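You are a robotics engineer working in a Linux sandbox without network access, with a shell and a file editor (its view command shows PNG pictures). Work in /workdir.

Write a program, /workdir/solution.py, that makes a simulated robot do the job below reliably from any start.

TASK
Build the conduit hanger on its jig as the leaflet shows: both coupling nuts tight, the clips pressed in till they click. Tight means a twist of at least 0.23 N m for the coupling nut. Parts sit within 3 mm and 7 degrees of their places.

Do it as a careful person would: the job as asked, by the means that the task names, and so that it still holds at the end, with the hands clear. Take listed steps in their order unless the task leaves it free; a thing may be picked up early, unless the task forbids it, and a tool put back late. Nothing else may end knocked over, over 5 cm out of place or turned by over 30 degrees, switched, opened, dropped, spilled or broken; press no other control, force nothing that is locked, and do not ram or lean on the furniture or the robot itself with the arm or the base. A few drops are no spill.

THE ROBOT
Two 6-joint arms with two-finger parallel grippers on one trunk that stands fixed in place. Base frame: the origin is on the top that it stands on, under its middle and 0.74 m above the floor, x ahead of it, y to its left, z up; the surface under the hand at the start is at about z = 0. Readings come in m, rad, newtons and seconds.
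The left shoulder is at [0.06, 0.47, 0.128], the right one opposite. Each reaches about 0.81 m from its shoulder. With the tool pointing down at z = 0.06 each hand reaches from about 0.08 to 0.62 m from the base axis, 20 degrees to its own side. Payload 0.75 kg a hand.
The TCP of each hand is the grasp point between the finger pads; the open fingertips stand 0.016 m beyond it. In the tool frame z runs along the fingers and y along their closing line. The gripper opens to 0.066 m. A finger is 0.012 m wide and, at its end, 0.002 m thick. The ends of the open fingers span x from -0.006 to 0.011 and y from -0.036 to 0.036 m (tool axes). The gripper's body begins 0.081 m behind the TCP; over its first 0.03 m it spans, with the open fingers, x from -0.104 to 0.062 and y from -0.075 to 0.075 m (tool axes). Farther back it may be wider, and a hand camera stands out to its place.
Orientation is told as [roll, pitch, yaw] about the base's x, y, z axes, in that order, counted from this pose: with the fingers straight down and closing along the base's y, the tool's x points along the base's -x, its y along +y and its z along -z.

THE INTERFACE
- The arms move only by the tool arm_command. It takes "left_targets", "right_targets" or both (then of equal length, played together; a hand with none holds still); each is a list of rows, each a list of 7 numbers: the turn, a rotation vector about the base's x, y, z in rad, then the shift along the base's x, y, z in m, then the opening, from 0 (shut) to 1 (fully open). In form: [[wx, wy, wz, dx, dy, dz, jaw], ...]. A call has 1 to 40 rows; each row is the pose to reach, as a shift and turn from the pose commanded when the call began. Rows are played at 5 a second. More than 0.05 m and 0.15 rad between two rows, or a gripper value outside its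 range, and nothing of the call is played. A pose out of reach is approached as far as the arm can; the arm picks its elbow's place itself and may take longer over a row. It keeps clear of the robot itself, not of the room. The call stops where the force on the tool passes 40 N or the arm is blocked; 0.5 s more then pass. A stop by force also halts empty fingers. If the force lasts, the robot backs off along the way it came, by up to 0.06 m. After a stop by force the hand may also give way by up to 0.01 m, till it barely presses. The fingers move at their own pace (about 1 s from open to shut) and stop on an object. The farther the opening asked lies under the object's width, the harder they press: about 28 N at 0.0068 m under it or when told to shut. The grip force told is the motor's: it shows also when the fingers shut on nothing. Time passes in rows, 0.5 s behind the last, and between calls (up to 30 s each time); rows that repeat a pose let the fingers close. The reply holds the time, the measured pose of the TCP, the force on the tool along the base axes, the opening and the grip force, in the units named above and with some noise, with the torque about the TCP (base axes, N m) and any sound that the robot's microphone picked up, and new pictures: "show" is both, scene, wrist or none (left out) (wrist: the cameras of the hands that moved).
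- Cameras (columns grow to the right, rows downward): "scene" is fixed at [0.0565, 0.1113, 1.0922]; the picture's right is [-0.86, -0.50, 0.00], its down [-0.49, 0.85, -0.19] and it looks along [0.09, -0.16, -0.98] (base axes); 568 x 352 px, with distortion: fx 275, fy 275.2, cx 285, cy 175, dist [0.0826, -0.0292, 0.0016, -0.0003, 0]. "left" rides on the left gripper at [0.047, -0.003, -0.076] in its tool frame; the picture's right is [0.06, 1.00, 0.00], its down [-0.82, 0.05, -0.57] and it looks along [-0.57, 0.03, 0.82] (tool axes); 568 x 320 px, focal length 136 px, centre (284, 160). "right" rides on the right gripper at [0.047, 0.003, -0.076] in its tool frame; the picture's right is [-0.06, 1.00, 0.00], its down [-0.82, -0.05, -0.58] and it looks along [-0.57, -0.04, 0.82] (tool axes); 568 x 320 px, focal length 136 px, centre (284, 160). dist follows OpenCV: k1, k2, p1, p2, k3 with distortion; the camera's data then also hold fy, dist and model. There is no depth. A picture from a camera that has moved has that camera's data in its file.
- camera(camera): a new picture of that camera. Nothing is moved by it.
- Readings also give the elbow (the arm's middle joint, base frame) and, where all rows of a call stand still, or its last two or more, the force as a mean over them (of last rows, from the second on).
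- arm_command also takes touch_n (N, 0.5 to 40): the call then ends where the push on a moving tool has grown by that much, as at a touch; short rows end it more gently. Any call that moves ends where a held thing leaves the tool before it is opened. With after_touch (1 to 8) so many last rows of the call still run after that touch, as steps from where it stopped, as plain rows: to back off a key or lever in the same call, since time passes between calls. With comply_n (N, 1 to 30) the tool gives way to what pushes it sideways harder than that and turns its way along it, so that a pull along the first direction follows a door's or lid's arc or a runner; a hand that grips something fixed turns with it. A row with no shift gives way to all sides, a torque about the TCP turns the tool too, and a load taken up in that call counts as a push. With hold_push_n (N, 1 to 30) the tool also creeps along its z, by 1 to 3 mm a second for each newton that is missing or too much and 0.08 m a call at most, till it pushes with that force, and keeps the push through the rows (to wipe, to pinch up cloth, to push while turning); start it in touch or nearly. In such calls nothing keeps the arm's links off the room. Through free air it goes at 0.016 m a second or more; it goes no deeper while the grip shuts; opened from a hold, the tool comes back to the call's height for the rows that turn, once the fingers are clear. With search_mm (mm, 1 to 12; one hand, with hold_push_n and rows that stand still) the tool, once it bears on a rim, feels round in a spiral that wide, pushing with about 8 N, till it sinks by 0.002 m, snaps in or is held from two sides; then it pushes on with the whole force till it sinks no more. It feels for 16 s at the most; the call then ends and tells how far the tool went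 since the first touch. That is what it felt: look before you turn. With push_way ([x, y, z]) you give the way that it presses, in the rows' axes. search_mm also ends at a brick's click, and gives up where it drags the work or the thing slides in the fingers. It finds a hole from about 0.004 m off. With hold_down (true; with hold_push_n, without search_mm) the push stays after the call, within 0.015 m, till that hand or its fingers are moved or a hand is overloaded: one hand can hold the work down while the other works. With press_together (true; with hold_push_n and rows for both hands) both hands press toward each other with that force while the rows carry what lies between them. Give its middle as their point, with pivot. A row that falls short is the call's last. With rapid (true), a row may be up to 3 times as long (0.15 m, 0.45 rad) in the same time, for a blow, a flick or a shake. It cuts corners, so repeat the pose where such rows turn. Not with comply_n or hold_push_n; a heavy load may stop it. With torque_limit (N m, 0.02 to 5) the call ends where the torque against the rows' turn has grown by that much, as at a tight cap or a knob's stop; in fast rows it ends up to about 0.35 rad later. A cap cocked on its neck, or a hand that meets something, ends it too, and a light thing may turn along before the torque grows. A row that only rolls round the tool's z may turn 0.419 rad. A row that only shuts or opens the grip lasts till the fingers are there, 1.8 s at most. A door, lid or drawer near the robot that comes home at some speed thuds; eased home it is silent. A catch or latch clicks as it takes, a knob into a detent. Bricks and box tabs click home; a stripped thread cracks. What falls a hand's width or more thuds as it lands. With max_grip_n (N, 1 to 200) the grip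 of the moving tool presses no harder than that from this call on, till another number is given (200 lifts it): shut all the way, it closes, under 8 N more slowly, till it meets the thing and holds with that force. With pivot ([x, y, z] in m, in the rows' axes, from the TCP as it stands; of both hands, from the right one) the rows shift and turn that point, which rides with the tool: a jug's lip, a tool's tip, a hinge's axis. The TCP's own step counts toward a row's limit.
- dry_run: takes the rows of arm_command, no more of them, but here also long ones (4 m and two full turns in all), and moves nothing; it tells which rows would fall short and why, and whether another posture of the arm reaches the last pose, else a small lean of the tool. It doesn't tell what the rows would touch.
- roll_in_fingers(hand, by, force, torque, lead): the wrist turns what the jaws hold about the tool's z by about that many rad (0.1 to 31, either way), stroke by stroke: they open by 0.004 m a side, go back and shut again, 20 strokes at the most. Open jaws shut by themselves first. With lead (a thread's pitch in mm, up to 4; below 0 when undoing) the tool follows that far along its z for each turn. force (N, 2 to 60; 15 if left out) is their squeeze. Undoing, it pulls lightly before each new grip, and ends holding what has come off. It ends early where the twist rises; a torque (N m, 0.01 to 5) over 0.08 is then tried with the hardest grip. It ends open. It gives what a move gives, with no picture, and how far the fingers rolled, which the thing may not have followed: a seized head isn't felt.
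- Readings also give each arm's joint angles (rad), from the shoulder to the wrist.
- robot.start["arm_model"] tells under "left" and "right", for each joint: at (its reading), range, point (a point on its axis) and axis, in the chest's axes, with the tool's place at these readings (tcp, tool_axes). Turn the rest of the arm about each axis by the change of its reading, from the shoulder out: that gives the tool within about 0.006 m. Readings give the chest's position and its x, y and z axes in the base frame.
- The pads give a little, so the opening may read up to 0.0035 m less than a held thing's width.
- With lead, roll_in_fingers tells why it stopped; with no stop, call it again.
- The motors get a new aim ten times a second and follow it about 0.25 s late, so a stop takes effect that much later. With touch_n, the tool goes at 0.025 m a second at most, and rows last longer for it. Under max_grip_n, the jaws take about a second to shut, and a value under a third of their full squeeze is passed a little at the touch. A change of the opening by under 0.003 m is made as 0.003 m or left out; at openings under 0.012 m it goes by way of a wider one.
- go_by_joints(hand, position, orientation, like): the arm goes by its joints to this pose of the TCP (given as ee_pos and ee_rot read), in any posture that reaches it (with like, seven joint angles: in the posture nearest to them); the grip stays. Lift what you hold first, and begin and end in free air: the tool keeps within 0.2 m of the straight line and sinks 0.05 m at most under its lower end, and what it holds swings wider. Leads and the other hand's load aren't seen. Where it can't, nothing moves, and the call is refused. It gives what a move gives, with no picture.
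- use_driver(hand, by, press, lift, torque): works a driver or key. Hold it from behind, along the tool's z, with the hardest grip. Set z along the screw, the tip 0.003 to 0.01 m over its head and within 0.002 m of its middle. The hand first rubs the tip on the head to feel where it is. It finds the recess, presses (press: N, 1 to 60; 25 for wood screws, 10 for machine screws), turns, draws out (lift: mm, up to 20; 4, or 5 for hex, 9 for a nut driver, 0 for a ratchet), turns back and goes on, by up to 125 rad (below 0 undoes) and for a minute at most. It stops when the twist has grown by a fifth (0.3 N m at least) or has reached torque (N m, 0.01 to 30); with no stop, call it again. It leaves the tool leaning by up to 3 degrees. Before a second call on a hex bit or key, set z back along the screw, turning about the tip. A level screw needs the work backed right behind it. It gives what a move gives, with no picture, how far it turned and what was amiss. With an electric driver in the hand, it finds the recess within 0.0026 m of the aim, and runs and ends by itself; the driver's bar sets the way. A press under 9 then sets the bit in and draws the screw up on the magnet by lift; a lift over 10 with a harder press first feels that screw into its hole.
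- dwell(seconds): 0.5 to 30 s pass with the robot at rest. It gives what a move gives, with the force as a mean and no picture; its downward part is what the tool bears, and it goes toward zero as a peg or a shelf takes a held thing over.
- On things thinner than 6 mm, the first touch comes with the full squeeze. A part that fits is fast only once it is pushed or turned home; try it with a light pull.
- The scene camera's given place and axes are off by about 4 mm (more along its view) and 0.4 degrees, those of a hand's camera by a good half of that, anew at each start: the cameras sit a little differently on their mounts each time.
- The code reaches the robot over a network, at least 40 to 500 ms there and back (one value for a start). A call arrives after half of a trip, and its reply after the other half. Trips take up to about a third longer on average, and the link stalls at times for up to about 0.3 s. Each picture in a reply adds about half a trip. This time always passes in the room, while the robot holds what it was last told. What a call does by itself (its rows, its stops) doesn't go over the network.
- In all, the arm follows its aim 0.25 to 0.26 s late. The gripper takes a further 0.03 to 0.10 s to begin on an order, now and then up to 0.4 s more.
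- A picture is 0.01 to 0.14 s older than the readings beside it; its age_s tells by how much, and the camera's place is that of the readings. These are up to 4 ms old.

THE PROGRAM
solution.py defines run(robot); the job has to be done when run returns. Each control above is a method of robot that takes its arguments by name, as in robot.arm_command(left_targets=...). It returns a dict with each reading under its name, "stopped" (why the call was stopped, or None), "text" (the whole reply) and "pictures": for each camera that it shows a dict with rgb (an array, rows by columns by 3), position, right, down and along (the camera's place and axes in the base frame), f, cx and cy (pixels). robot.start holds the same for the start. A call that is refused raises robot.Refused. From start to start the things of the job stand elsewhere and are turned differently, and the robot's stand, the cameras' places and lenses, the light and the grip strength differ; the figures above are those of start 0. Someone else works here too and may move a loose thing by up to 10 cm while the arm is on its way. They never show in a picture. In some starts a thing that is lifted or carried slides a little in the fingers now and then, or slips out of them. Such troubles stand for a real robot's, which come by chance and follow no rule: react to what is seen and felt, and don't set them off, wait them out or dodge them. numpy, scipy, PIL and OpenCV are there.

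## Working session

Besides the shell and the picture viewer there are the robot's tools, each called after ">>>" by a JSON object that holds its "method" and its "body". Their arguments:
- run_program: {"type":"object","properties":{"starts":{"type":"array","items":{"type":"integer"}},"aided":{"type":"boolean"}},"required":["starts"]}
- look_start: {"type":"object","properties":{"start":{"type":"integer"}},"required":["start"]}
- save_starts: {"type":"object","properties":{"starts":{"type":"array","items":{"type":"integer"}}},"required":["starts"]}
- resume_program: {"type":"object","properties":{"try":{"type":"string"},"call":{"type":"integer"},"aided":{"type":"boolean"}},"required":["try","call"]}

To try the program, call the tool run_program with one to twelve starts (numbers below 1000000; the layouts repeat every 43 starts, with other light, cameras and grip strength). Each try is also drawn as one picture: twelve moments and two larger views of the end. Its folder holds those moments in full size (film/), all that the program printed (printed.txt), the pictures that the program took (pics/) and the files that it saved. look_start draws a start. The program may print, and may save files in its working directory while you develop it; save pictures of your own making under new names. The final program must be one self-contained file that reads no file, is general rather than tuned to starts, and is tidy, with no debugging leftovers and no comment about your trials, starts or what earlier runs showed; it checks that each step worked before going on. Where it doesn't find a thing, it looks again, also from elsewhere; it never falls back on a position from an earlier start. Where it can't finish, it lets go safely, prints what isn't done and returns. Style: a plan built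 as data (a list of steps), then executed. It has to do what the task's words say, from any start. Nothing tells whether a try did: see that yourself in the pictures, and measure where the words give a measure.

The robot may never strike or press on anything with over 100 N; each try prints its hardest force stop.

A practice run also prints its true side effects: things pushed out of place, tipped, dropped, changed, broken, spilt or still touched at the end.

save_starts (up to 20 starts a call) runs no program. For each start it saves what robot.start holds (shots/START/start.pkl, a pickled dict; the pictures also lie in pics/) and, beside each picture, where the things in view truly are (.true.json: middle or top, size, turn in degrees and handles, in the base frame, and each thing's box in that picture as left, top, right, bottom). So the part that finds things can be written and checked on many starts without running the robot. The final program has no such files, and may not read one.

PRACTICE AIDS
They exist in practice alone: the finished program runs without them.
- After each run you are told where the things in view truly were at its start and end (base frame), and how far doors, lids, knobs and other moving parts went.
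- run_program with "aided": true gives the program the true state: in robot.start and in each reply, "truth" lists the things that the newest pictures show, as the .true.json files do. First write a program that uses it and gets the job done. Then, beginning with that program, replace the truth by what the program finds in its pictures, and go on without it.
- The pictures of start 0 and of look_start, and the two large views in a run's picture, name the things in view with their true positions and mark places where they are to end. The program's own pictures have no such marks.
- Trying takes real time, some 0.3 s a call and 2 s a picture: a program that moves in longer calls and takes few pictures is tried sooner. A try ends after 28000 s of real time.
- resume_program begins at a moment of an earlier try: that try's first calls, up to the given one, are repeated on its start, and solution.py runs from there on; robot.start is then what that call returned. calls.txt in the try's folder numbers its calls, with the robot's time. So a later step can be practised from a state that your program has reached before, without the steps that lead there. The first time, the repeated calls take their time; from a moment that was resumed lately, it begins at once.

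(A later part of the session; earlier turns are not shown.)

```bash
cd /workdir && cat src/c_vision.py src/d_arm.py
```

```text
# ---------------------------------------------------------------- pictures

FINGER_OUTLINE = np.array([[0, -1, 18], [10, -1, 16], [10, -3, 16], [20, -28, -37], [27, -8, -45], [27, -60, -45],
                           [29, -200, -52], [0, -200, -70], [-13, -5, -71], [-22, -6, -57]]) * MM


def soft(x):
    return 1 / (1 + np.exp(-np.clip(x, -20, 20)))


INKS = {
    'green': lambda red, blue, light: soft((-red - 0.33) / 0.06) * soft((0.4 - blue) / 0.08),
    'blue': lambda red, blue, light: soft((blue - 0.55) / 0.08) * soft((-red - 0.2) / 0.08),
    'orange': lambda red, blue, light: soft((red - 0.32 + 0.05 * np.minimum(light, 0)) / 0.05),
    'yellow': lambda red, blue, light: (soft((-blue - 0.42 + 0.55 * np.minimum(light, 0.3)) / 0.07)
                                        * soft((0.24 - red) / 0.04)),
    'dark': lambda red, blue, light: (np.maximum(soft((-light - 0.4) / 0.08) * soft((blue - red - 0.1) / 0.05),
                                                 soft((-light - 1.4) / 0.15))
                                      * soft((red + 0.38) / 0.05) * soft((0.4 - red) / 0.05)),
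    'metal': lambda red, blue, light: (soft((blue - red - 0.17) / 0.04) * soft((red + 0.36) / 0.05)
                                       * soft((0.5 - blue) / 0.05) * soft((light + 1) / 0.15)),
}


class Picture:
    """A hand camera's picture, with the camera's pose and a mask of what the fingers leave in view."""

    def __init__(self, shot, q, tool, mount, gap):
        self.rgb, self.focal, self.middle = shot['rgb'], shot['f'], np.array([shot['cx'], shot['cy']]) - 0.5
        self.size = np.array(self.rgb.shape[1::-1])
        self.q, self.pose = q, tool @ mount
        fingers = np.zeros(self.rgb.shape[:2], np.uint8)
        for way in (1, -1):
            corners = self.pixels(carry(inverse(mount), (FINGER_OUTLINE - [0, gap / 2, 0]) * [1, way, 1]))
            for patch in ([0, 1, 2, 3, 4, 9], [4, 5, 6, 7, 8, 9]):
                cv2.fillConvexPoly(fingers, cv2.convexHull(corners[patch].round().astype(np.int32)), 1)
        self.free = cv2.dilate(fingers, cv2.getStructuringElement(cv2.MORPH_ELLIPSE, (7, 7))) == 0
        colours = self.rgb[:170:2, ::2][self.free[:170:2, ::2]] + 8.0
        warmth = np.log(colours[:, 0] / colours[:, 2])
        wooden = (colours[:, 1] > 88) & (warmth > 0.15) & (warmth < 0.65)
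        self.wood = np.median(colours[wooden] if wooden.any() else colours, 0).astype(np.float32)
        self.inks = {}

    def pixels(self, points):
        return points[..., :2] / np.maximum(points[..., 2:], 1e-3) * self.focal + self.middle

    def project(self, world_points):
        return self.pixels(carry(inverse(self.pose), world_points))

    def rays(self, pixels):
        return np.c_[(pixels - self.middle) / self.focal, np.ones(len(pixels))]

    def without(self, items):
        """This picture with the outlines of some posed solids masked out."""
        hidden = np.zeros(self.free.shape, np.uint8)
        for solid, pose in items:
            points = carry(inverse(self.pose) @ pose, solid.points[::3])
            pixels = self.pixels(points[points[:, 2] > 0.01])
            if len(pixels):
                cv2.fillConvexPoly(hidden, cv2.convexHull(pixels.round().astype(np.int32)), 1)
        rest = copy.copy(self)
        rest.free = self.free & (cv2.dilate(hidden, np.ones((5, 5), np.uint8)) == 0)
        return rest

    def shows(self, pixels, border=3):
        inside = ((pixels > border) & (pixels < self.size - 1 - border)).all(1)
        column, row = np.clip(pixels.round(), 0, self.size - 1).astype(int).T
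        return inside & self.free[row, column]

    def tints(self):
        """Redness, blueness and lightness as log ratios to the table's wood."""
        logs = np.log((cv2.GaussianBlur(self.rgb.astype(np.float32), (0, 0), 0.6) + 8) / self.wood)
        return logs[..., 0] - logs[..., 1], logs[..., 2] - logs[..., 1], logs[..., 1]

    def edges(self):
        logs = np.log(cv2.GaussianBlur(self.rgb.astype(np.float32), (0, 0), 1.0) + 20)
        return np.sqrt(sum(cv2.Sobel(logs, -1, *way) ** 2 for way in ((1, 0), (0, 1))).mean(2)) / 8

    def ink(self, name):
        if name not in self.inks:
            self.inks[name] = (INKS[name](*self.tints()) * 255).astype(np.uint8)
        return self.inks[name]


def sampled(image, pixels):
    return cv2.remap(image, pixels.astype(np.float32), None, cv2.INTER_CUBIC,
                     borderMode=cv2.BORDER_REPLICATE).astype(np.float32)


def first_hits(items, rays):
    """Distances along camera rays to solids posed in the camera's axes."""
    first = np.full(len(rays), np.inf)
    for solid, pose in items:
        back = inverse(pose)
        first = np.minimum(first, solid.hit(back[:3, 3], rays @ back[:3, :3].T))
    return first


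def visible_edges(picture, item, scene, spacing=2.0):
    """Edge points of one solid in the camera's axes, their normals in the picture, and the side that it fills."""
    solid, pose = item
    to_eye = inverse(pose)[:3, 3] - solid.points
    faces1, faces2 = (to_eye * solid.n1).sum(1) > 0, (to_eye * solid.n2).sum(1) > 0
    chosen = np.nonzero((faces1 != faces2) | (faces1 & solid.sharp))[0]
    points = carry(pose, solid.points[chosen])
    pixels = picture.pixels(points)
    runs = picture.pixels(points + solid.runs[chosen] @ pose[:3, :3].T) - pixels
    span = np.linalg.norm(runs, axis=1)
    keep = (points[:, 2] > 0.02) & (solid.rank[chosen] < span / spacing) & picture.shows(pixels)
    points, pixels, normals = points[keep], pixels[keep], runs[keep, ::-1] * [1, -1] / span[keep, None]
    keep = first_hits(scene, points) > 1 - 0.5 * MM / np.linalg.norm(points, axis=1)
    points, pixels, normals = points[keep], pixels[keep], normals[keep]
    filled = []
    for way in (-0.8, 0.8):
        rays = picture.rays(pixels + way * normals)
        own = first_hits([item], rays)
        filled.append(np.isfinite(own) * 1.0)
    return points, normals, filled[0] - filled[1]


class Evidence:
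    """For each visible edge point of some solids: how it moves with their pose, and the picture across it."""

    STEP = 0.5

    def __init__(self, pictures, members, pose, others, spread):
        found = []
        for picture in pictures:
            back = inverse(picture.pose)
            items = [(solid, back @ pose @ offset) for solid, offset in members]
            scene = items + [(solid, back @ place) for solid, place in others]
            edges = [visible_edges(picture, item, scene) for item in items]
            points, normals, sides = (np.concatenate(column) for column in zip(*edges))
            if len(points) > 3:
                pull = np.c_[normals, -(normals * points[:, :2]).sum(1) / points[:, 2]] * picture.focal / points[:, 2:]
                pull = pull @ picture.pose[:3, :3].T
                slopes = np.c_[np.cross(carry(picture.pose, points) - pose[:3, 3], pull), pull]
                inks = np.concatenate([[solid.ink] * len(edge[0]) for (solid, _), edge in zip(members, edges)])
                found.append((picture, picture.pixels(points), normals, sides, inks, slopes))
        self.count = sum(len(entry[1]) for entry in found)
        if self.count:
            self.slopes = np.vstack([entry[5] for entry in found])
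            self.outer = np.concatenate([entry[3] for entry in found]) != 0
            self.doubt = np.sqrt(np.percentile(((self.slopes @ spread) * self.slopes).sum(1), 90))
            self.reach = np.clip(np.ceil(2.5 * self.doubt), 2, 14)
            self.offsets = np.arange(-self.reach, self.reach + 0.1, self.STEP)
            columns = zip(*(self.profiles(*entry[:5]) for entry in found))
            self.contrast, self.strength, self.weight = (np.concatenate(column) for column in columns)

    def profiles(self, picture, pixels, normals, sides, inks):
        offsets = np.arange(-self.reach - 1.5, self.reach + 1.6, self.STEP)
        lines = pixels[:, None] + normals[:, None] * offsets[:, None]
        along = (normals[:, ::-1] * [1, -1])[:, None]
        colours = sum(sampled(picture.rgb, lines + k * along) for k in (-1, 0, 1)) / 3
        contrast = np.linalg.norm(colours[:, 4:-2] - colours[:, 2:-4], axis=2)
        strength = contrast ** 2 / (contrast ** 2 + 18 ** 2)
        for name in set(inks):
            rows = (inks == name) & (sides != 0)
            if rows.any():
                ink = sampled(picture.ink(name), lines[rows]) / 255
                fall = (ink[:, :-6] - ink[:, 6:]) * sides[rows, None]
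                strength[rows] *= np.clip(0.6 + fall, 0.3, 1) if name == 'metal' else np.clip(0.15 + fall, 0.05, 1)
        strength *= picture.shows(lines[:, 3:-3].reshape(-1, 2), 0).reshape(strength.shape)
        distance, index = cKDTree(pixels).query(pixels, 8, distance_upper_bound=3.2)
        index = index.clip(0, len(pixels) - 1)
        apart = abs(((pixels[index] - pixels[:, None]) * normals[:, None]).sum(2))
        parallel = abs((normals[index] * normals[:, None]).sum(2)) > 0.9
        crowded = (np.isfinite(distance) & parallel & (apart > 0.5) & (apart < 2.2)).any(1)
        return contrast, strength, np.where(sides != 0, np.where(crowded, 0.5, 1.0), np.where(crowded, 0.05, 0.4))

    def search(self, home, spread, rng):
        """The step that lays most edge points on edges of the picture, by narrowing random trials."""
        stiffness, mean, cover = np.linalg.inv(spread), home, spread * 1.5
        rows = rng.permutation(self.count)[:300]
        for blur in (self.doubt / 2.5, self.doubt / 4, self.doubt / 8, 0.3, 0.2):
            gain = ndimage.gaussian_filter1d(self.strength[rows], max(blur, 0.2) / self.STEP, axis=1, mode='constant')
            gain = np.pad(gain * (self.weight[rows, None] * (1 + blur) * self.count / len(rows)), ((0, 0), (1, 1)))
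            steps = mean + rng.normal(size=(700, 6)) @ np.linalg.cholesky(cover).T
            cells = ((steps @ self.slopes[rows].T + self.reach) / self.STEP + 1.5).astype(int).clip(0, gain.shape[1] - 1)
            merit = gain[np.arange(len(rows)), cells].sum(1) - (((steps - home) @ stiffness) * (steps - home)).sum(1)
            best = steps[np.argsort(-merit)[:25]]
            mean, cover = best[:8].mean(0), np.cov(best.T) + 0.15 * cover
        return mean

    def settle(self, home, spread):
        """Least squares onto the nearest edges: the step, its information and the share of edges that agree."""
        c, rows = self.contrast, np.arange(self.count)
        peak = np.pad((c[:, 1:-1] >= c[:, :-2]) & (c[:, 1:-1] > c[:, 2:]), ((0, 0), (1, 1)))
        k = (self.strength * peak * np.exp(-0.5 * (self.offsets / 1.1) ** 2)).argmax(1).clip(1, c.shape[1] - 2)
        before, top, after = c[rows, k - 1], c[rows, k], c[rows, k + 1]
        seen = self.offsets[k] + self.STEP * np.clip((before - after) / np.minimum(2 * (before - 2 * top + after), -1e-6),
                                                     -0.5, 0.5)
        trust, stiffness, step = self.strength[rows, k] * peak[rows, k], np.linalg.inv(spread), np.zeros(6)
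        for width in (1.0, 0.6, 0.45, 0.45):
            agree = trust / (1 + ((seen - self.slopes @ step) / width) ** 2)
            weights = agree * self.weight / 0.7 ** 2
            information = self.slopes.T @ (self.slopes * weights[:, None])
            step = np.linalg.solve(information + stiffness, self.slopes.T @ (weights * seen) + stiffness @ home)
        return step, information, (agree * self.weight).sum() / self.weight.sum()


class Fit:
    """The pose of a rigid group of solids that best matches the pictures, near a guess with a given spread."""

    def __init__(self, pictures, members, guess, spread, others=()):
        self.pose, self.information, self.support, self.count = guess, np.zeros((6, 6)), 0.0, 0
        rng, window = np.random.default_rng(0), spread
        for stage in range(4):
            evidence = Evidence(pictures, members, self.pose, others, window)
            if evidence.count < 8:
                self.support = 0.0
                break
            home = step_to(guess, self.pose)
            if stage < 2 and evidence.doubt > 0.7:
                step = evidence.search(home if stage == 0 else np.zeros(6), window, rng)
                window = window * min(0.5, max(0.25, 0.6 / evidence.doubt)) ** 2
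            else:
                step, self.information, self.support = evidence.settle(home, spread)
                self.count, window = evidence.count, window * 1e-2
            self.pose = nudged(self.pose, step)
        self.spread = np.linalg.inv(self.information + np.linalg.inv(spread))


def spread_of(tilt, turn, slide, rise):
    """A covariance from doubts in degrees and millimetres."""
    return np.diag(np.r_[np.array([tilt, tilt, turn]) * DEG, np.array([slide, slide, rise]) * MM] ** 2)


def spread_about(spread, axes, pivot, point):
    """A covariance given in some axes and about a pivot, as one in the base's axes about another point."""
    lever = np.kron(np.eye(2), axes)
    lever[3:, :3] = np.cross(axes.T, point - pivot).T
    return lever @ spread @ lever.T


class Patch:
    """A square of a level plane as several pictures show it in one ink, to try silhouettes against."""

    def __init__(self, pictures, ink, centre, half, cell=MM):
        self.centre, self.cell, self.half = np.asarray(centre), cell, round(half / cell)
        steps = np.arange(-self.half, self.half + 1) * cell
        places = (self.centre + np.dstack([*np.meshgrid(steps, steps), np.zeros((len(steps),) * 2)])).reshape(-1, 3)
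        self.views, self.shape = [], (fft.next_fast_len(len(steps), True),) * 2
        for picture in pictures:
            pixels = picture.project(places)
            shown = picture.shows(pixels).reshape(len(steps), -1).astype(np.float32)
            if shown.mean() > 0.1:
                inked = sampled(picture.ink(ink), pixels.reshape(*shown.shape, 2)) / 255
                self.views.append((picture.pose[:3, 3], fft.rfft2(np.array([inked * shown, shown]), self.shape)))

    def silhouette(self, eye, items, half):
        mask = np.zeros((2 * half + 1,) * 2, np.uint8)
        for solid, pose in items:
            for prism in solid.prisms:
                rays = carry(pose, np.array(prism.rings)) - eye
                hits = eye + rays * (self.centre[2] - eye[2]) / np.minimum(rays[..., 2:], -1e-3)
                low, high = (((hits - self.centre)[..., :2] / self.cell + half) * 8).round().astype(np.int32)
                for face in [low, high, *np.stack([low, high, np.roll(high, 1, 0), np.roll(low, 1, 0)], 1)]:
                    cv2.fillPoly(mask, [face], 1, shift=3)
        return mask

    def match(self, members, pose, reach):
        """The level shift of solids that best covers the ink and leaves a band around them bare: (merit, pose)."""
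        steps = round(reach / self.cell)
        spectra = np.zeros((2, 2, self.shape[0], self.shape[1] // 2 + 1), np.complex64)
        for eye, images in self.views:
            inside = self.silhouette(eye, [(solid, pose @ offset) for solid, offset in members], self.half - steps)
            band = cv2.dilate(inside, np.ones((2 * max(2, round(4 * MM / self.cell)) + 1,) * 2, np.uint8)) - inside
            spectra += fft.rfft2(np.float32([inside, band]), self.shape).conj()[:, None] * images
        (ink, area), (band_ink, band_area) = fft.irfft2(spectra, self.shape)[..., :2 * steps + 1, :2 * steps + 1]
        merit = 1.3 * ink / (area + 0.3 * area.max() + 1) - band_ink / (band_area + 1)
        row, column = np.array(np.unravel_index(merit.argmax(), merit.shape)) - steps
        return merit.max(), shift(column * self.cell, row * self.cell) @ pose


# ---------------------------------------------------------------- one arm

FULL_GAP, EMPTY_GAP = 66 * MM, 4 * MM
JOINT_SCATTER = np.array([1.8, 2.2, 3.8, 2.2, 3.8, 2.6]) * 1e-3
ERROR_DOUBT = np.r_[[0.035] * 3, [0.05] * 3, [0.004] * 3, [1.6 * MM] * 3, 0.001, 0.001]
POSTURE_DOUBT = spread_of(0.1, 0.1, 0.4, 0.4)


class Arm:
    """Moves one arm in true coordinates, making up for its joints' friction and for the errors of its readings."""

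    def __init__(self, robot, side):
        self.robot, self.side = robot, side
        self.errors = np.zeros(len(ERROR_DOUBT))
        self.extra_lead, self.opening, self.anchored = np.zeros((2, 6)), FULL_GAP, False
        self.held, self.grasp, self.first_grasp, self.shunned, self.clicked = None, np.eye(4), np.eye(4), [], False
        self.take(robot.start)
        self.aim = self.q.copy()
        shot = robot.start['pictures'][side]
        axes = Rotation.from_matrix(np.array([shot['right'], shot['down'], shot['along']]).T).as_matrix()
        self.told_mount = inverse(forward(self.q, side)) @ frame(axes, shot['position'])

    def take(self, reply):
        """Keep a reply's readings; the tool's pose is read more finely than the joints, so it sharpens them."""
        self.reply, self.gap, flip = reply, reply[self.side + '_finger_gap'], -SIDE[self.side]
        self.clicked |= any(sound in str(reply.get('heard')) for sound in ('snap', 'click'))
        q = np.array(reply[self.side + '_joint angles'])[[0, 1, 3, 4, 5, 6]] * [flip, 1, 1, flip, 1, flip]
        read = frame(Rotation.from_euler('xyz', reply[self.side + '_ee_rot']).as_matrix() @ FINGERS_DOWN,
                     reply[self.side + '_ee_pos'])
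        weights = np.array([1, 1, 1, 10, 10, 10.0])
        self.q = q + np.linalg.lstsq(np.vstack([jacobian(q, self.side) * weights[:, None], np.eye(6)]),
                                     np.r_[step_to(read, forward(q, self.side)) * weights, np.zeros(6)], rcond=None)[0]

    def offsets(self, q, errors):
        return errors[:6] + np.r_[0, errors[12:], 0, 0, 0] * (gravity_torques(q, self.side) - [0, 6, 4, 0, 0, 0])

    def tool_at(self, q, errors):
        return forward(q + self.offsets(q, errors), self.side)

    def mount(self, errors):
        return nudged(self.told_mount, errors[6:12])

    def camera_at(self, q, errors):
        return self.tool_at(q, errors) @ self.mount(errors)

    @property
    def push(self):
        """The upward force on the tool, friction included."""
        return self.reply[self.side + '_wrist_force'][2]

    @property
    def twist(self):
        """The torque against a right-handed roll of the tool."""
        return -self.pose[:3, 2] @ self.reply[self.side + '_wrist_torque']

    @property
    def pose(self):
        return self.tool_at(self.q, self.errors)

    def joints(self, pose):
        q = joints_for(pose, self.side)
        return q - self.offsets(q, self.errors)

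    def leads(self, q):
        """How far the aim must lie ahead of each joint to move it down (first row) or up (second row)."""
        g = gravity_torques(q, self.side)
        sag = np.array([0, -3.5 - 2.3 * g[1], -1.5 * g[2], -10 * g[3], -5 * g[4], 0])
        friction = np.array([1.8, 7.5 + 1.35 * abs(g[1]), 6.0, 1.5, 3.0, 1.5])
        return np.array([sag - friction, sag + friction]) * 1e-3 + self.extra_lead

    def call(self, control, **arguments):
        try:
            self.take(getattr(self.robot, control)(**arguments))
        except self.robot.Refused as refusal:
            raise Trouble('the robot refused a move (%s)' % refusal)

    def anchor(self):
        """Make the commanded pose known, in free air."""
        aim = self.q + self.leads(self.q).mean(0)
        pose = forward(aim, self.side)
        turn = Rotation.from_matrix(pose[:3, :3] @ FINGERS_DOWN).as_euler('xyz')
        self.call('go_by_joints', hand=self.side, position=list(pose[:3, 3]), orientation=list(turn),
                  like=list(self.reply[self.side + '_joint angles']))
        self.aim, self.anchored = aim, True

    def play(self, aims, **options):
        """Command these joint aims, one row each, or more where they lie too far apart."""
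        poses = [forward(self.aim, self.side)]
        for before, after in zip([self.aim] + aims, aims):
            step = step_to(forward(after, self.side), poses[-1])
            widest = 0.14 if abs(after - before)[:5].any() else 0.4
            count = int(max(length(step[:3]) / widest, length(step[3:]) / 0.045)) + 1
            poses += [forward(before + (after - before) * (k + 1) / count, self.side) for k in range(count)]
        for first in range(0, len(poses) - 1, 40):
            rows = [[*step_to(pose, poses[first]), self.opening / FULL_GAP] for pose in poses[first + 1:first + 41]]
            last = first + 41 >= len(poses)
            self.call('arm_command', **{self.side + '_targets': rows}, **(options if last else {}))
            if self.reply['stopped'] or 'out of reach' in self.reply['text']:
                self.aim, self.anchored = self.q.copy(), False
                return False
        self.aim = aims[-1]
        return True

    def follow(self, path, rest=3, learn=True, **options):
        """Run through joint targets with the aim led by what friction and weight need; learn from the miss."""
        aims, before, lead, ways = [], self.q, self.aim - self.q, np.zeros(6, int)
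        for q in path:
            moving, leads = abs(q - before) > 0.1 * JOINT_SCATTER, self.leads(q)
            ways = np.where(moving, np.sign(q - before), ways).astype(int)
            lead = np.where(ways > 0, leads[1], np.where(ways < 0, leads[0], np.clip(lead, *np.sort(leads, 0))))
            aims.append(q + lead)
            before = np.where(moving, q, before)
        done = self.play(aims + aims[-1:] * rest, **options)
        if done and learn and rest > 1:
            miss = (path[-1] - self.q) * (ways != 0)
            sure = miss ** 2 / (miss ** 2 + (3 * JOINT_SCATTER) ** 2)
            for row, way in enumerate((-1, 1)):
                self.extra_lead[row] += miss * np.where(ways == way, 0.25 + 0.55 * sure, 0.15 + 0.55 * sure)
        return done

    def line(self, goal, start=None, pace=20 * MM):
        """Joint targets along the straight way to a pose."""
        start = self.pose if start is None else start
        step = step_to(goal, start)
        count = int(max(length(step[3:]) / pace, length(step[:3]) / 0.1)) + 1
        path = [self.joints(nudged(start, step * (k + 1) / count)) for k in range(count)]
        if np.isnan(path).any():
            raise Trouble('a straight move leaves the reach')
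        return path

    def swing(self, start, goal):
        """Joint targets along the straight way in joint space."""
        poses = [forward(start + (goal - start) * t, self.side) for t in np.linspace(0, 1, 9)]
        steps = np.array([step_to(b, a) for a, b in zip(poses, poses[1:])])
        count = int(8 * max(np.linalg.norm(steps[:, :3], axis=1).max() / 0.13,
                            np.linalg.norm(steps[:, 3:], axis=1).max() / 0.038)) + 1
        return [start + (goal - start) * (k + 1) / count for k in range(count)]

    def sink(self, depth):
        """Lower the aim straight down, with the joints' leads as they are."""
        change = self.joints(shift(z=-depth) @ self.pose) - self.joints(self.pose)
        return self.play([self.aim + change * share for share in (0.5, 1, 1, 1)])

    def roll(self, angle, pace, **options):
        """Turn the last joint alone."""
        count = int(abs(angle) / pace) + 1
        return self.play([self.aim + np.r_[np.zeros(5), angle * min(1, (k + 1) / count)] for k in range(count + 2)], **options)

    def relax(self):
        """Stop pressing on whatever the tool touches."""
        self.play([self.q + self.leads(self.q).mean(0)] * 2)

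    def set_jaws(self, opening, **options):
        self.opening = float(np.clip(opening, 0, FULL_GAP))
        self.play([self.aim], **options)

    def picture(self):
        """What the hand's camera shows now; the last reply's picture serves if it has one."""
        shot = self.reply['pictures'].get(self.side)
        if shot is None:
            self.play([self.aim], show='wrist')
            shot = self.reply['pictures'][self.side]
        return Picture(shot, self.q, self.pose, self.mount(self.errors), self.gap)


class Calibration:
    """Finds both arms' reading errors and the jig's place from the jig's poses as the cameras saw them."""

    def __init__(self, arms, jig):
        self.arms, self.first_jig, self.sightings = list(arms), jig, []
        self.doubt = np.r_[ERROR_DOUBT, ERROR_DOUBT, 0.1, 0.03, 0.03]
        self.values, self.spread, self.jig = np.zeros(len(self.doubt)), np.diag(self.doubt ** 2), jig

    def errors(self, values, arm):
        return values[:-3].reshape(2, -1)[self.arms.index(arm)]

    def jig_at(self, values):
        return nudged(self.first_jig, np.r_[0, 0, values[-3:], 0])

    def in_camera(self, values, arm, q):
        return inverse(arm.camera_at(q, self.errors(values, arm))) @ self.jig_at(values)

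    def expected_spread(self, arm, picture, point):
        """How far the jig may seem displaced from here, as a step about the given point."""
        def seen(values):
            return picture.pose @ self.in_camera(values, arm, picture.q) @ inverse(self.jig) @ shift(*point)
        slopes = np.array([step_to(seen(self.values + d), seen(self.values)) / 1e-5
                           for d in np.eye(len(self.values)) * 1e-5]).T
        return slopes @ self.spread @ slopes.T + posture_spread(picture, point)

    def add(self, arm, picture, fit, offset):
        """Take in a fit of something that sits at this offset on the jig."""
        unsure = np.linalg.inv(fit.information + np.eye(6)) * 2 + posture_spread(picture, fit.pose[:3, 3])
        self.sightings.append((arm, picture.q, picture.pose, fit.pose, offset, np.linalg.cholesky(np.linalg.inv(unsure)).T))

        def misfit(values):
            misses = [weight @ step_to(camera @ self.in_camera(values, who, q) @ place, seen)
                      for who, q, camera, seen, place, weight in self.sightings]
            return np.r_[np.concatenate([m / (1 + m @ m / 60) ** 0.25 for m in misses]), values / self.doubt]
        result = least_squares(misfit, self.values, x_scale=self.doubt, max_nfev=6)
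        self.values, self.spread = result.x, np.linalg.inv(result.jac.T @ result.jac)
        self.jig = self.jig_at(self.values)
        for each in self.arms:
            each.errors = self.errors(self.values, each)


def posture_spread(picture, point):
    """The camera's own unsteadiness, as a step about a point that it looks at."""
    return spread_about(POSTURE_DOUBT, np.eye(3), picture.pose[:3, 3], point)
```

```bash
cd /workdir && cat src/e_grips.py src/f_bench.py
```

```text
# ---------------------------------------------------------------- the hand and its grips

TIP, PAD_MIDDLE, PAD_HALF = 17.7 * MM, 3.4 * MM, 5.9 * MM
SPARE_GAP, BACK_OFF, NUT_GRIP = 14 * MM, 45 * MM, 16 * MM + TIP
PITCHES = np.radians([0, 15, -15, 30, -30, 37, -37, 45, -45, 53, -53, -60])


def spread_over(*ranges):
    """A grid of points from (first, last, count) ranges."""
    return np.array(list(itertools.product(*(np.linspace(*r) for r in ranges))))


def finger_points():
    """Points on both shut fingers, which taper toward their tips."""
    points = np.vstack([spread_over((-2.5 - 16 * t, 9.2 + 13 * t, 3), (6 * t, 2 + 22 * t, 2), (17.7 - 63 * t, 0, 1))
                        for t in (0, 0.1, 0.2, 0.35, 0.5, 0.7, 1)]) * MM + [0, 1e-6, 0]
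    return np.vstack([points, points * [1, -1, 1]])


FINGERS = finger_points()
PALM = np.vstack([spread_over((-24, 30, 4), (-66, 66, 8), (-50, 0, 1)),
                  spread_over((-45, 64, 6), (-75, 75, 8), (-81, 0, 1)),
                  spread_over((-109, -65, 3), (-45, 45, 6), (-98, 0, 1)),
                  spread_over((-109, 64, 2), (-45, 45, 5), (-120, -150, 2)),
                  spread_over((-45, 45, 2), (-75, 75, 2), (-110, -140, 2)),
                  spread_over((-50, 50, 2), (-45, 45, 3), (-175, -245, 3))]) * MM
FINGER_BALLS = np.array([[1, 4, -24, 15], [1, -4, -24, 15], [2, 20, -90, 17], [2, -20, -90, 17]]) * MM
PALM_BALLS = np.array([[35, 0, -90, 14], [-76, 0, -122, 22], [3, 70, -83, 1], [3, -70, -83, 1], [-4, 0, -161, 37],
                       [-16, 0, -108, 36]]) * MM


def placed(tools, points):
    """Tool-frame points for a stack of tool poses."""
    return points @ tools[:, :3, :3].transpose(0, 2, 1) + tools[:, None, :3, 3]


def opened(points, gaps):
    """Points on the shut fingers, moved apart for each gap."""
    return points + np.sign(points) * [0, 0.5, 0] * np.reshape(gaps, (-1, 1, 1))


def turns_about_z(count):
    return [rot_z(2 * np.pi * k / count) for k in range(count)]


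class Kind:
    """A sort of part: how it can rest on a level top, which turns leave it the same, and how it can be gripped.

    A pinch is (index of the rest, turn of the closing line in degrees, then in mm: width, height of the fingertips,
    offset from the part's middle, and last a cost). Each gives a grip at every pitch of the hand. Skewed pinches
    hold the part less surely; they only serve to fetch it out of a tight corner.
    """

    def __init__(self, name, rests, turns, pinches, fetching=(), either_way_up=False, steepest=46, threaded=False,
                 floor=0.0):
        self.name, self.solid, self.threaded, self.floor = name, SOLIDS[name], threaded, floor
        self.rests = [self.resting(turn) for turn in rests]
        flips = [np.eye(3), rot_x(np.pi)] if either_way_up else [np.eye(3)]
        middle = shift(*self.solid.centre)
        self.twins = np.array([middle @ frame(turn @ flip) @ inverse(middle)
                               for turn in turns_about_z(turns) for flip in flips])
        skewed = [(rest, turn, self.extent(rest, turn), low, 0, 3.0) for rest, low in fetching for turn in range(15, 180, 15)]
        grips = [(inverse(self.rests[pinch[0]]) @ frame(rot_z(pinch[1] * DEG)) @ self.grip(pinch[3] * MM, pinch[4] * MM, pitch, yaw),
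                  pinch[2] * MM, pinch[5], pinch[0] if pinch in skewed else -1)
                 for pinch in pinches + skewed if pinch[2] < 59 for pitch in PITCHES for yaw in (0, np.pi)]
        if threaded:
            grips.append((tool_pose(UP * NUT_GRIP, np.pi / 2), 17 * MM, 0.0, -1))
        self.grips, self.widths, self.costs, self.only_rest = (np.array(column) for column in zip(*grips))
        self.finishing = (-self.grips[:, 2, 2] > np.cos(steepest * DEG)) & (self.only_rest < 0)
        if threaded:
            self.finishing[:-1] = False
        self.reach = np.linalg.norm(self.solid.corners[:, :2], axis=1).max()
        self.long = self.reach > 0.1
        self.skin = self.solid.points[self.solid.rank < 150 / len(self.solid.points)]

    def resting(self, turn):
        place = -turn @ self.solid.centre
        return frame(turn, [place[0], place[1], -(self.solid.corners @ turn.T)[:, 2].min()])

    def rest_of(self, pose):
        """The index of the rest that a pose is nearest to."""
        return np.argmax([(rest[2, :3] @ (pose @ self.twins)[:, 2, :3].T).max() for rest in self.rests])

    def extent(self, rest, turn):
        return 2 * abs(carry(frame(rot_z(-turn * DEG)) @ self.rests[rest], self.solid.corners)[:, 1]).max() / MM

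    @staticmethod
    def grip(low, offset, pitch, yaw):
        """The tool's pose with the lower corner of its fingertips at this height, closing along y."""
        turn = tool_pose([0, 0, 0], yaw, pitch)
        corner = PAD_MIDDLE - PAD_HALF * np.clip(pitch / (30 * DEG), -1, 1)
        lowest = carry(turn, [[PAD_MIDDLE + way * PAD_HALF, 0, TIP] for way in (1, -1)])[:, 2].min()
        return shift(offset - carry(turn, [corner, 0, TIP])[0], 0, low - lowest) @ turn


def clip_kind(name, radius):
    middle = radius + 10.7
    offset = middle - SOLIDS[name].centre[2] / MM
    return Kind(name, [np.eye(3), rot_y(np.pi / 2) @ rot_z(np.pi / 2), rot_y(np.pi / 2), rot_x(np.pi)], 2,
                [(0, 0, 22, 9.7, 0, 0.0), (0, 90, 2 * radius, middle - 7, 0, 0.3), (1, 0, 2 * radius, 4, offset, 0.0),
                 (1, 0, 2 * radius, 11, offset, 0.5), (2, 0, 22, 8, -6, 0.3), (3, 90, 2 * radius, 3, 0, 0.3)],
                [(1, 6)])


KINDS = {kind.name: kind for kind in (
    Kind('bolt', [np.eye(3), rot_y(94.8 * DEG)], 6, [(0, 0, 10, 15, 0, 0.0), (0, 30, 10, 15, 0, 0.0),
                                                     (0, 0, 10, 30, 0, 1.0), (1, 0, 10, 1.5, 6, 0.3)]),
    Kind('square washer', [np.eye(3)], 4, [(0, 0, 41, 1.5, 0, 0.0)], either_way_up=True, floor=14 * MM),
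    Kind('strut', [np.eye(3)], 2, [(0, 0, 41, 7, 0, 0.0), (0, 0, 41, 7, 18, 2.0)]),
    Kind('saddle washer', [np.eye(3), rot_y(np.pi / 2), rot_x(np.pi), rot_x(np.pi / 2)], 2,
         [(0, 0, 52, 5, 0, 0.0), (0, 90, 40, 11.8, 0, 0.3), (1, 0, 52, 18, 0, 0.3), (2, 0, 52, 2, 0, 0.3),
          (3, 90, 40, 36, 0, 0.5)], [(0, 5)]),
    Kind('coupling nut', [np.eye(3), rot_y(np.pi / 2)], 6, [(0, 90, 17, 14, 0, 0.0), (1, 0, 19.6, 2, 0, 0.0)], [(1, 2)],
         either_way_up=True, threaded=True),
    clip_kind('small clip', 15.5), clip_kind('large clip', 19))}
STOCK = {name: 1 if name == 'strut' else 2 for name in KINDS}


# ---------------------------------------------------------------- what stands on the table

CELL, MAP_CORNER, MAP_SHAPE = 2 * MM, np.array([-0.3, -0.85]), (600, 850)
PLACES = (np.moveaxis(np.indices(MAP_SHAPE), 0, -1) * CELL + MAP_CORNER).astype(np.float32)
CLUTTER_HEIGHT = 15 * MM


def cells(points):
    index = ((points[..., :2] - MAP_CORNER) / CELL + 0.5).astype(int)
    return index[..., 0].clip(0, MAP_SHAPE[0] - 1), index[..., 1].clip(0, MAP_SHAPE[1] - 1)


def widened(image, radius):
    size = 2 * round(radius / CELL) + 1
    return cv2.dilate(image, cv2.getStructuringElement(cv2.MORPH_ELLIPSE, (size, size)))


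def footprint(points):
    """A map of the points' convex hull."""
    mask = np.zeros(MAP_SHAPE, np.uint8)
    cv2.fillConvexPoly(mask, cv2.convexHull(np.stack(cells(points)[::-1], 1).astype(np.int32)), 1)
    return mask > 0


def rooms(points, *maps):
    """The least height of each set of points over each height map."""
    index = np.ravel_multi_index(cells(points), MAP_SHAPE)
    return [(points[..., 2] - heights.take(index)).min(-1) for heights in maps]


class Part:
    def __init__(self, kind, pose):
        self.kind, self.pose, self.fitted, self.studied, self.tries = kind, pose, False, False, 0

    @property
    def middle(self):
        return carry(self.pose, self.kind.solid.centre)

    @property
    def bottom(self):
        return carry(self.pose, self.kind.solid.corners)[:, 2].min()

    @property
    def item(self):
        return self.kind.solid, self.pose

    def rest_at(self, pose):
        """Take a fitted pose, but not one that reaches into the table."""
        self.pose = pose
        self.pose = shift(z=max(0.0, -self.bottom)) @ pose


class Relief:
    """Height maps of the obstacles, widened by little, more and much."""

    def __init__(self, bench, without=None):
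        heights = np.zeros(MAP_SHAPE, np.float32)
        for solid, pose in bench.items(without) + bench.board():
            for prism in solid.prisms:
                corners = carry(pose, np.vstack(prism.rings))
                mask = footprint(corners)
                heights[mask] = np.maximum(heights[mask], corners[:, 2].max())
        self.tight, self.roomy, self.wide = (np.maximum(widened(heights, r * MM), bench.tall) for r in (2, 8, 16))
        self.doubtful = np.maximum(self.roomy, bench.clutter * np.float32(CLUTTER_HEIGHT))

    def cost(self, tools, gaps):
        """For tool poses: nothing in the open, more near obstacles, infinite where the hand would touch."""
        touching, near, unsure = rooms(placed(tools, opened(FINGERS, gaps)), self.tight, self.roomy, self.doubtful)
        palm_touching, palm_near, palm_unsure = rooms(placed(tools, PALM), self.roomy, self.wide, self.doubtful)
        cost = 0.5 * (near < 0.7 * MM) + 0.5 * (palm_near < 14 * MM) + 1.0 * (unsure < 0.7 * MM) + (palm_unsure < 8 * MM)
        return np.where((touching > 0.7 * MM) & (palm_touching > 6 * MM), cost, np.inf)


class Bench:
    """What is known of the table: the jig, the parts, the leaflet and where other things lie."""

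    def __init__(self):
        self.jig, self.parts, self.leaflet = None, [], None
        self.tall, self.clutter = np.zeros(MAP_SHAPE, np.float32), np.zeros(MAP_SHAPE, bool)
        self.misleading = np.zeros(MAP_SHAPE, bool)

    def board(self):
        return [] if self.jig is None else [(BOARD, self.jig)]

    def pockets(self):
        return [] if self.jig is None else [(POCKET, self.jig @ shift(x)) for x in (-HALF_SPAN, HALF_SPAN)]

    def fitted(self):
        return [part.item for part in self.parts if part.fitted]

    def items(self, without=None):
        return self.pockets() + [part.item for part in self.parts if part is not without]

    def known_things(self, ink=None):
        """What is masked out of a picture when a part is looked for: all things, or those that might show its ink."""
        tabs = [(TAB, self.jig @ shift(x * MM)) for x in (-173, 173)]
        labels = [(LABEL, self.jig @ shift(y=y * MM)) for y in (-29, 29)]
        items = [item for item in self.items() if ink in (None, item[0].ink)]
        return items + tabs + labels + [(LEAFLET, self.leaflet)] + OWN_BODY

    def stand_leaflet(self, pose):
        """The leaflet stands like a tent, with its ridge along the y of its pose."""
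        across, along = np.moveaxis(abs((PLACES - pose[:2, 3]) @ pose[:2, :2]), -1, 0) / MM
        heights = LEAFLET_HEIGHT * MM * (1 - across / (LEAFLET_DEPTH / 2)) * (along < LEAFLET_WIDTH / 2)
        self.leaflet, self.tall = pose, widened(heights.clip(0).astype(np.float32), 14 * MM)

    def free_spots(self, relief, count=9):
        """The barest places in the middle of the table, spread out."""
        taken = (relief.tight > 0) | self.clutter
        distance = ndimage.distance_transform_edt(~taken) * CELL
        spots = spread_over((0.16, 0.46, 16), (-0.34, 0.34, 35))
        merit, chosen = np.minimum(distance[cells(spots)], 0.07) - 0.06 * abs(spots[:, 1]), []
        for _ in range(count):
            chosen.append(spots[merit.argmax()])
            merit[np.linalg.norm(spots - chosen[-1], axis=1) < 0.09] = -1
        return chosen


# ---------------------------------------------------------------- which postures the arms can take

def body_room(side, tools, q, gaps):
    """About how much nearer the robot lets the hand come to the arm's foot, its upper arm and the trunk."""
    balls = np.hstack([placed(tools, opened(FINGER_BALLS[:, :3], gaps)), placed(tools, PALM_BALLS[:, :3])])
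    lean, near = q[:, 1] + 0.31, balls - shoulder(side)
    upper = np.stack([np.sin(lean) * np.cos(q[:, 0]), np.sin(lean) * np.sin(q[:, 0]), np.cos(lean)], 1)[:, None]
    along = (near * upper).sum(2, keepdims=True).clip(0, length(UPPER_ARM))
    ahead, aside = near[..., 0].clip(0), abs(near[..., 1])
    out = np.max([ahead, aside, (ahead + aside) / np.sqrt(2)], 0) - 0.115
    distances = [np.maximum(out, 0.25 * out + balls[..., 2] - 0.095), np.linalg.norm(near - along * upper, axis=2) - 0.055,
                 np.linalg.norm(balls[..., :2], axis=2) - 0.059]
    return (np.min(distances, 0) - np.r_[FINGER_BALLS[:, 3], PALM_BALLS[:, 3]]).min(1)


def posture_cost(arm, tools, gaps):
    """For tool poses: nothing at ease, more near a limit of the arm, infinite beyond it."""
    q = joints_for(tools, arm.side) - arm.errors[:6]
    inward = -SIDE[arm.side] * q[:, 0]
    with np.errstate(invalid='ignore'):
        margins = np.array([(1.325 - inward) / 0.08, (inward + 1.12) / 0.08, (1.18 - q[:, 1]) / 0.1, (q[:, 2] - 0.5) / 0.4,
                            (3.0 - q[:, 2]) / 0.1, (2.6 - abs(q[:, 3])) / 0.6, (q[:, 4] - 0.3) / 0.3, (2.15 - q[:, 4]) / 0.15,
                            (2.93 - abs(q[:, 5])) / 0.3, (body_room(arm.side, tools, q, gaps) + 8 * MM) / (30 * MM),
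                            (SIDE[arm.side] * tools[:, 1, 3] + 0.3) / 0.01])
        costs = np.where((margins > 0).all(0), 1.5 * ((1 - margins).clip(0) ** 2).sum(0), np.inf)
    for tool in arm.shunned:
        costs += 4.0 * (abs((tools - tool) * [1, 1, 1, 4]).max((1, 2)) < 0.2)
    return costs


def clear_way(arm, relief, postures):
    """Whether the hand and what it holds pass freely along straight joint moves through these postures."""
    q = np.array([step for a, b in zip(postures, postures[1:])
                  for step in np.linspace(a, b, 3 + int(abs(b - a) @ [40, 40, 30, 14, 14, 8]))])
    tools = np.array([arm.tool_at(each, arm.errors) for each in q])
    gap = max(arm.gap, arm.opening)
    hand = opened(FINGERS, gap)[0]
    if arm.held:
        hand = np.vstack([hand, carry(arm.grasp, arm.held.kind.skin)])
    hand = placed(tools, np.vstack([hand, PALM]))
    room, body = rooms(hand, np.maximum(relief.wide, CLUTTER_HEIGHT))[0], body_room(arm.side, tools, q, gap)
    drifts = [np.linalg.norm((hand - hand[k])[..., :2], axis=2).max(1) for k in (0, -1)]
    needed = np.min([room[k] - 3 * MM + drift for k, drift in zip((0, -1), drifts)], 0).clip(None, 8 * MM)
    return (room > needed).all() and (body > min(0, body[0] - 2 * MM, body[-1] - 2 * MM)).all()


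def route(arm, relief, goal):
    """Joint targets that lead to a pose: straight if that is free, else lifted, else by way of the open middle."""
    start, end = arm.pose, arm.joints(goal)
    if np.isnan(end).any():
        raise Trouble('a pose is beyond the %s arm' % arm.side)
    for detour, height in itertools.product((None, 0.3, 0.12), (0, 0.02, 0.04, 0.06, 0.09, 0.12, 0.16, 0.2)):
        level = min(start[2, 3], goal[2, 3]) + height
        postures = [arm.q] + [lifted(arm, pose, level - pose[2, 3]) for pose in (start, goal)] + [end]
        if detour:
            middle = arm.joints(tool_pose([0.31, detour * SIDE[arm.side], max(level, 0.14)]))
            postures.insert(2, np.r_[middle[:5], (arm.q[5] + end[5]) / 2])
        if clear_way(arm, relief, postures):
            return [q for a, b in zip(postures, postures[1:]) if abs(b - a).max() > 5e-3
                    for q in arm.swing(a, b) + [b]][:-1] or [end]
    raise Trouble('no free way for the %s arm' % arm.side)


def lifted(arm, pose, rise):
    """The posture for a pose raised straight up, or as nearly so as the arm allows."""
    inward = (np.array([0.3, 0.25 * SIDE[arm.side], 0]) - pose[:3, 3]) * [1, 1, 0]
    rise = max(rise, 0)
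    poses = np.array([shift(*(UP * rise * up + inward / length(inward) * rise * across)) @ pose
                      for up in (1, 0.6, 0.3) for across in (0, 0.3, 0.6)])
    usable = np.isfinite(posture_cost(arm, poses, arm.opening))
    return arm.joints(poses[usable.argmax()] if usable.any() else pose)


# ---------------------------------------------------------------- how to get a part to its place

REGRIP_COST = 3.0


class Choices:
    """For a part at one of several equal poses: the cost of each grip by each arm, and the tool's pose for it."""

    def __init__(self, arms, kind, poses, relief, usable=True, headroom=20 * MM):
        tools = (np.array(poses)[:, None, None] @ kind.twins[:, None] @ kind.grips).reshape(-1, len(kind.grips), 4, 4)
        level = (tools[..., 2, 2] < -np.cos(62 * DEG)) & (abs(tools[..., 2, 1]) < np.sin(24 * DEG)) & usable
        costs = np.full((len(arms), *level.shape), np.inf)
        gaps = np.broadcast_to(kind.widths + SPARE_GAP, level.shape)[level]
        near = tools[level]
        back, above = near @ shift(z=-BACK_OFF), shift(z=headroom) @ near
        reach = np.array([posture_cost(arm, np.vstack([near, back, above]), np.tile(gaps, 3)).reshape(3, -1).max(0)
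                          for arm in arms])
        some = np.isfinite(reach).any(0)
        reach[:, some] += np.max([relief.cost(near[some] @ shift(z=-share * BACK_OFF), gaps[some])
                                  for share in (0, 0.5)], 0)
        costs[:, level] = reach + 1.2 * (1 + near[:, 2, 2]) + 6 * near[:, 2, 1] ** 2
        self.costs, self.tools = costs.min(1) + kind.costs / 2, tools[costs.argmin(1), np.arange(len(kind.grips))]


class Transfer:
    """One pick and place: the arm, the part's pose in its grip, and the pose where the part is to be let go."""

    def __init__(self, arm, kind, grip, first_tool, last_tool, final):
        self.arm, self.width, self.skewed, self.final = arm, kind.widths[grip], kind.only_rest[grip] >= 0, final
        self.grasp = inverse(kind.grips[grip])
        self.source, self.target = first_tool @ self.grasp, last_tool @ self.grasp


def stages(arms, kind, spot, relief, usable):
    """The ways to put a part down at a spot between two grips."""
    for index, rest in enumerate(kind.rests[:2]):
        period = 2 * np.pi / sum((rest @ twin @ inverse(rest))[2, 2] > 0.999 for twin in kind.twins)
        for yaw in np.arange(0, period - 0.01, np.pi / (12 if kind.long else 6)):
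            pose = frame(rot_z(yaw), [*spot, 0]) @ rest
            under = cells(carry(pose, kind.skin))
            if not relief.wide[under].any() and not relief.doubtful[under].any():
                yield Choices(arms, kind, [pose], relief, usable & np.isin(kind.only_rest, (-1, index)))


def first_grips(arms, part, relief):
    kind = part.kind
    return Choices(arms, kind, [part.pose], relief, np.isin(kind.only_rest, (-1, kind.rest_of(part.pose))))


def next_transfer(arms, bench, part, goals, aside=False):
    """The first pick and place of the cheapest sequence that brings a part to one of its goal poses.

    With aside, that first one takes the part to a bare spot elsewhere.
    """
    kind, relief = part.kind, Relief(bench, part)
    start = first_grips(arms, part, relief)
    ends = [Choices(arms, kind, goals, relief, kind.finishing, headroom=40 * MM)]
    usable = (kind.only_rest < 0) | (start.costs.min(0) < start.costs.min() + 0.5)
    spots = ([] if aside else [part.middle[:2]]) + bench.free_spots(relief)
    for tried in range(len(spots) + 1):
        costs, onward = np.array([end.costs for end in ends]), np.r_[0, np.full(len(ends) - 1, np.inf)]
        for _ in range(4):
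            holding = (costs + onward[:, None, None]).min(0)
            onward[1:] = (costs[1:] + np.where(kind.only_rest < 0, holding, np.inf)).min((1, 2)) + REGRIP_COST
        onward[0] = np.inf if aside else 0
        totals = start.costs + costs + onward[:, None, None]
        if tried == len(spots) or totals.min() <= start.costs.min() + REGRIP_COST + 0.6 * tried:
            break
        ends += stages(arms, kind, spots[tried], relief, usable)
    if not np.isfinite(totals.min()):
        raise Trouble('no grip brings the %s to its place' % kind.name)
    end, arm, grip = np.unravel_index(totals.argmin(), totals.shape)
    return Transfer(arms[arm], kind, grip, start.tools[arm, grip], ends[end].tools[arm, grip], end == 0)
```

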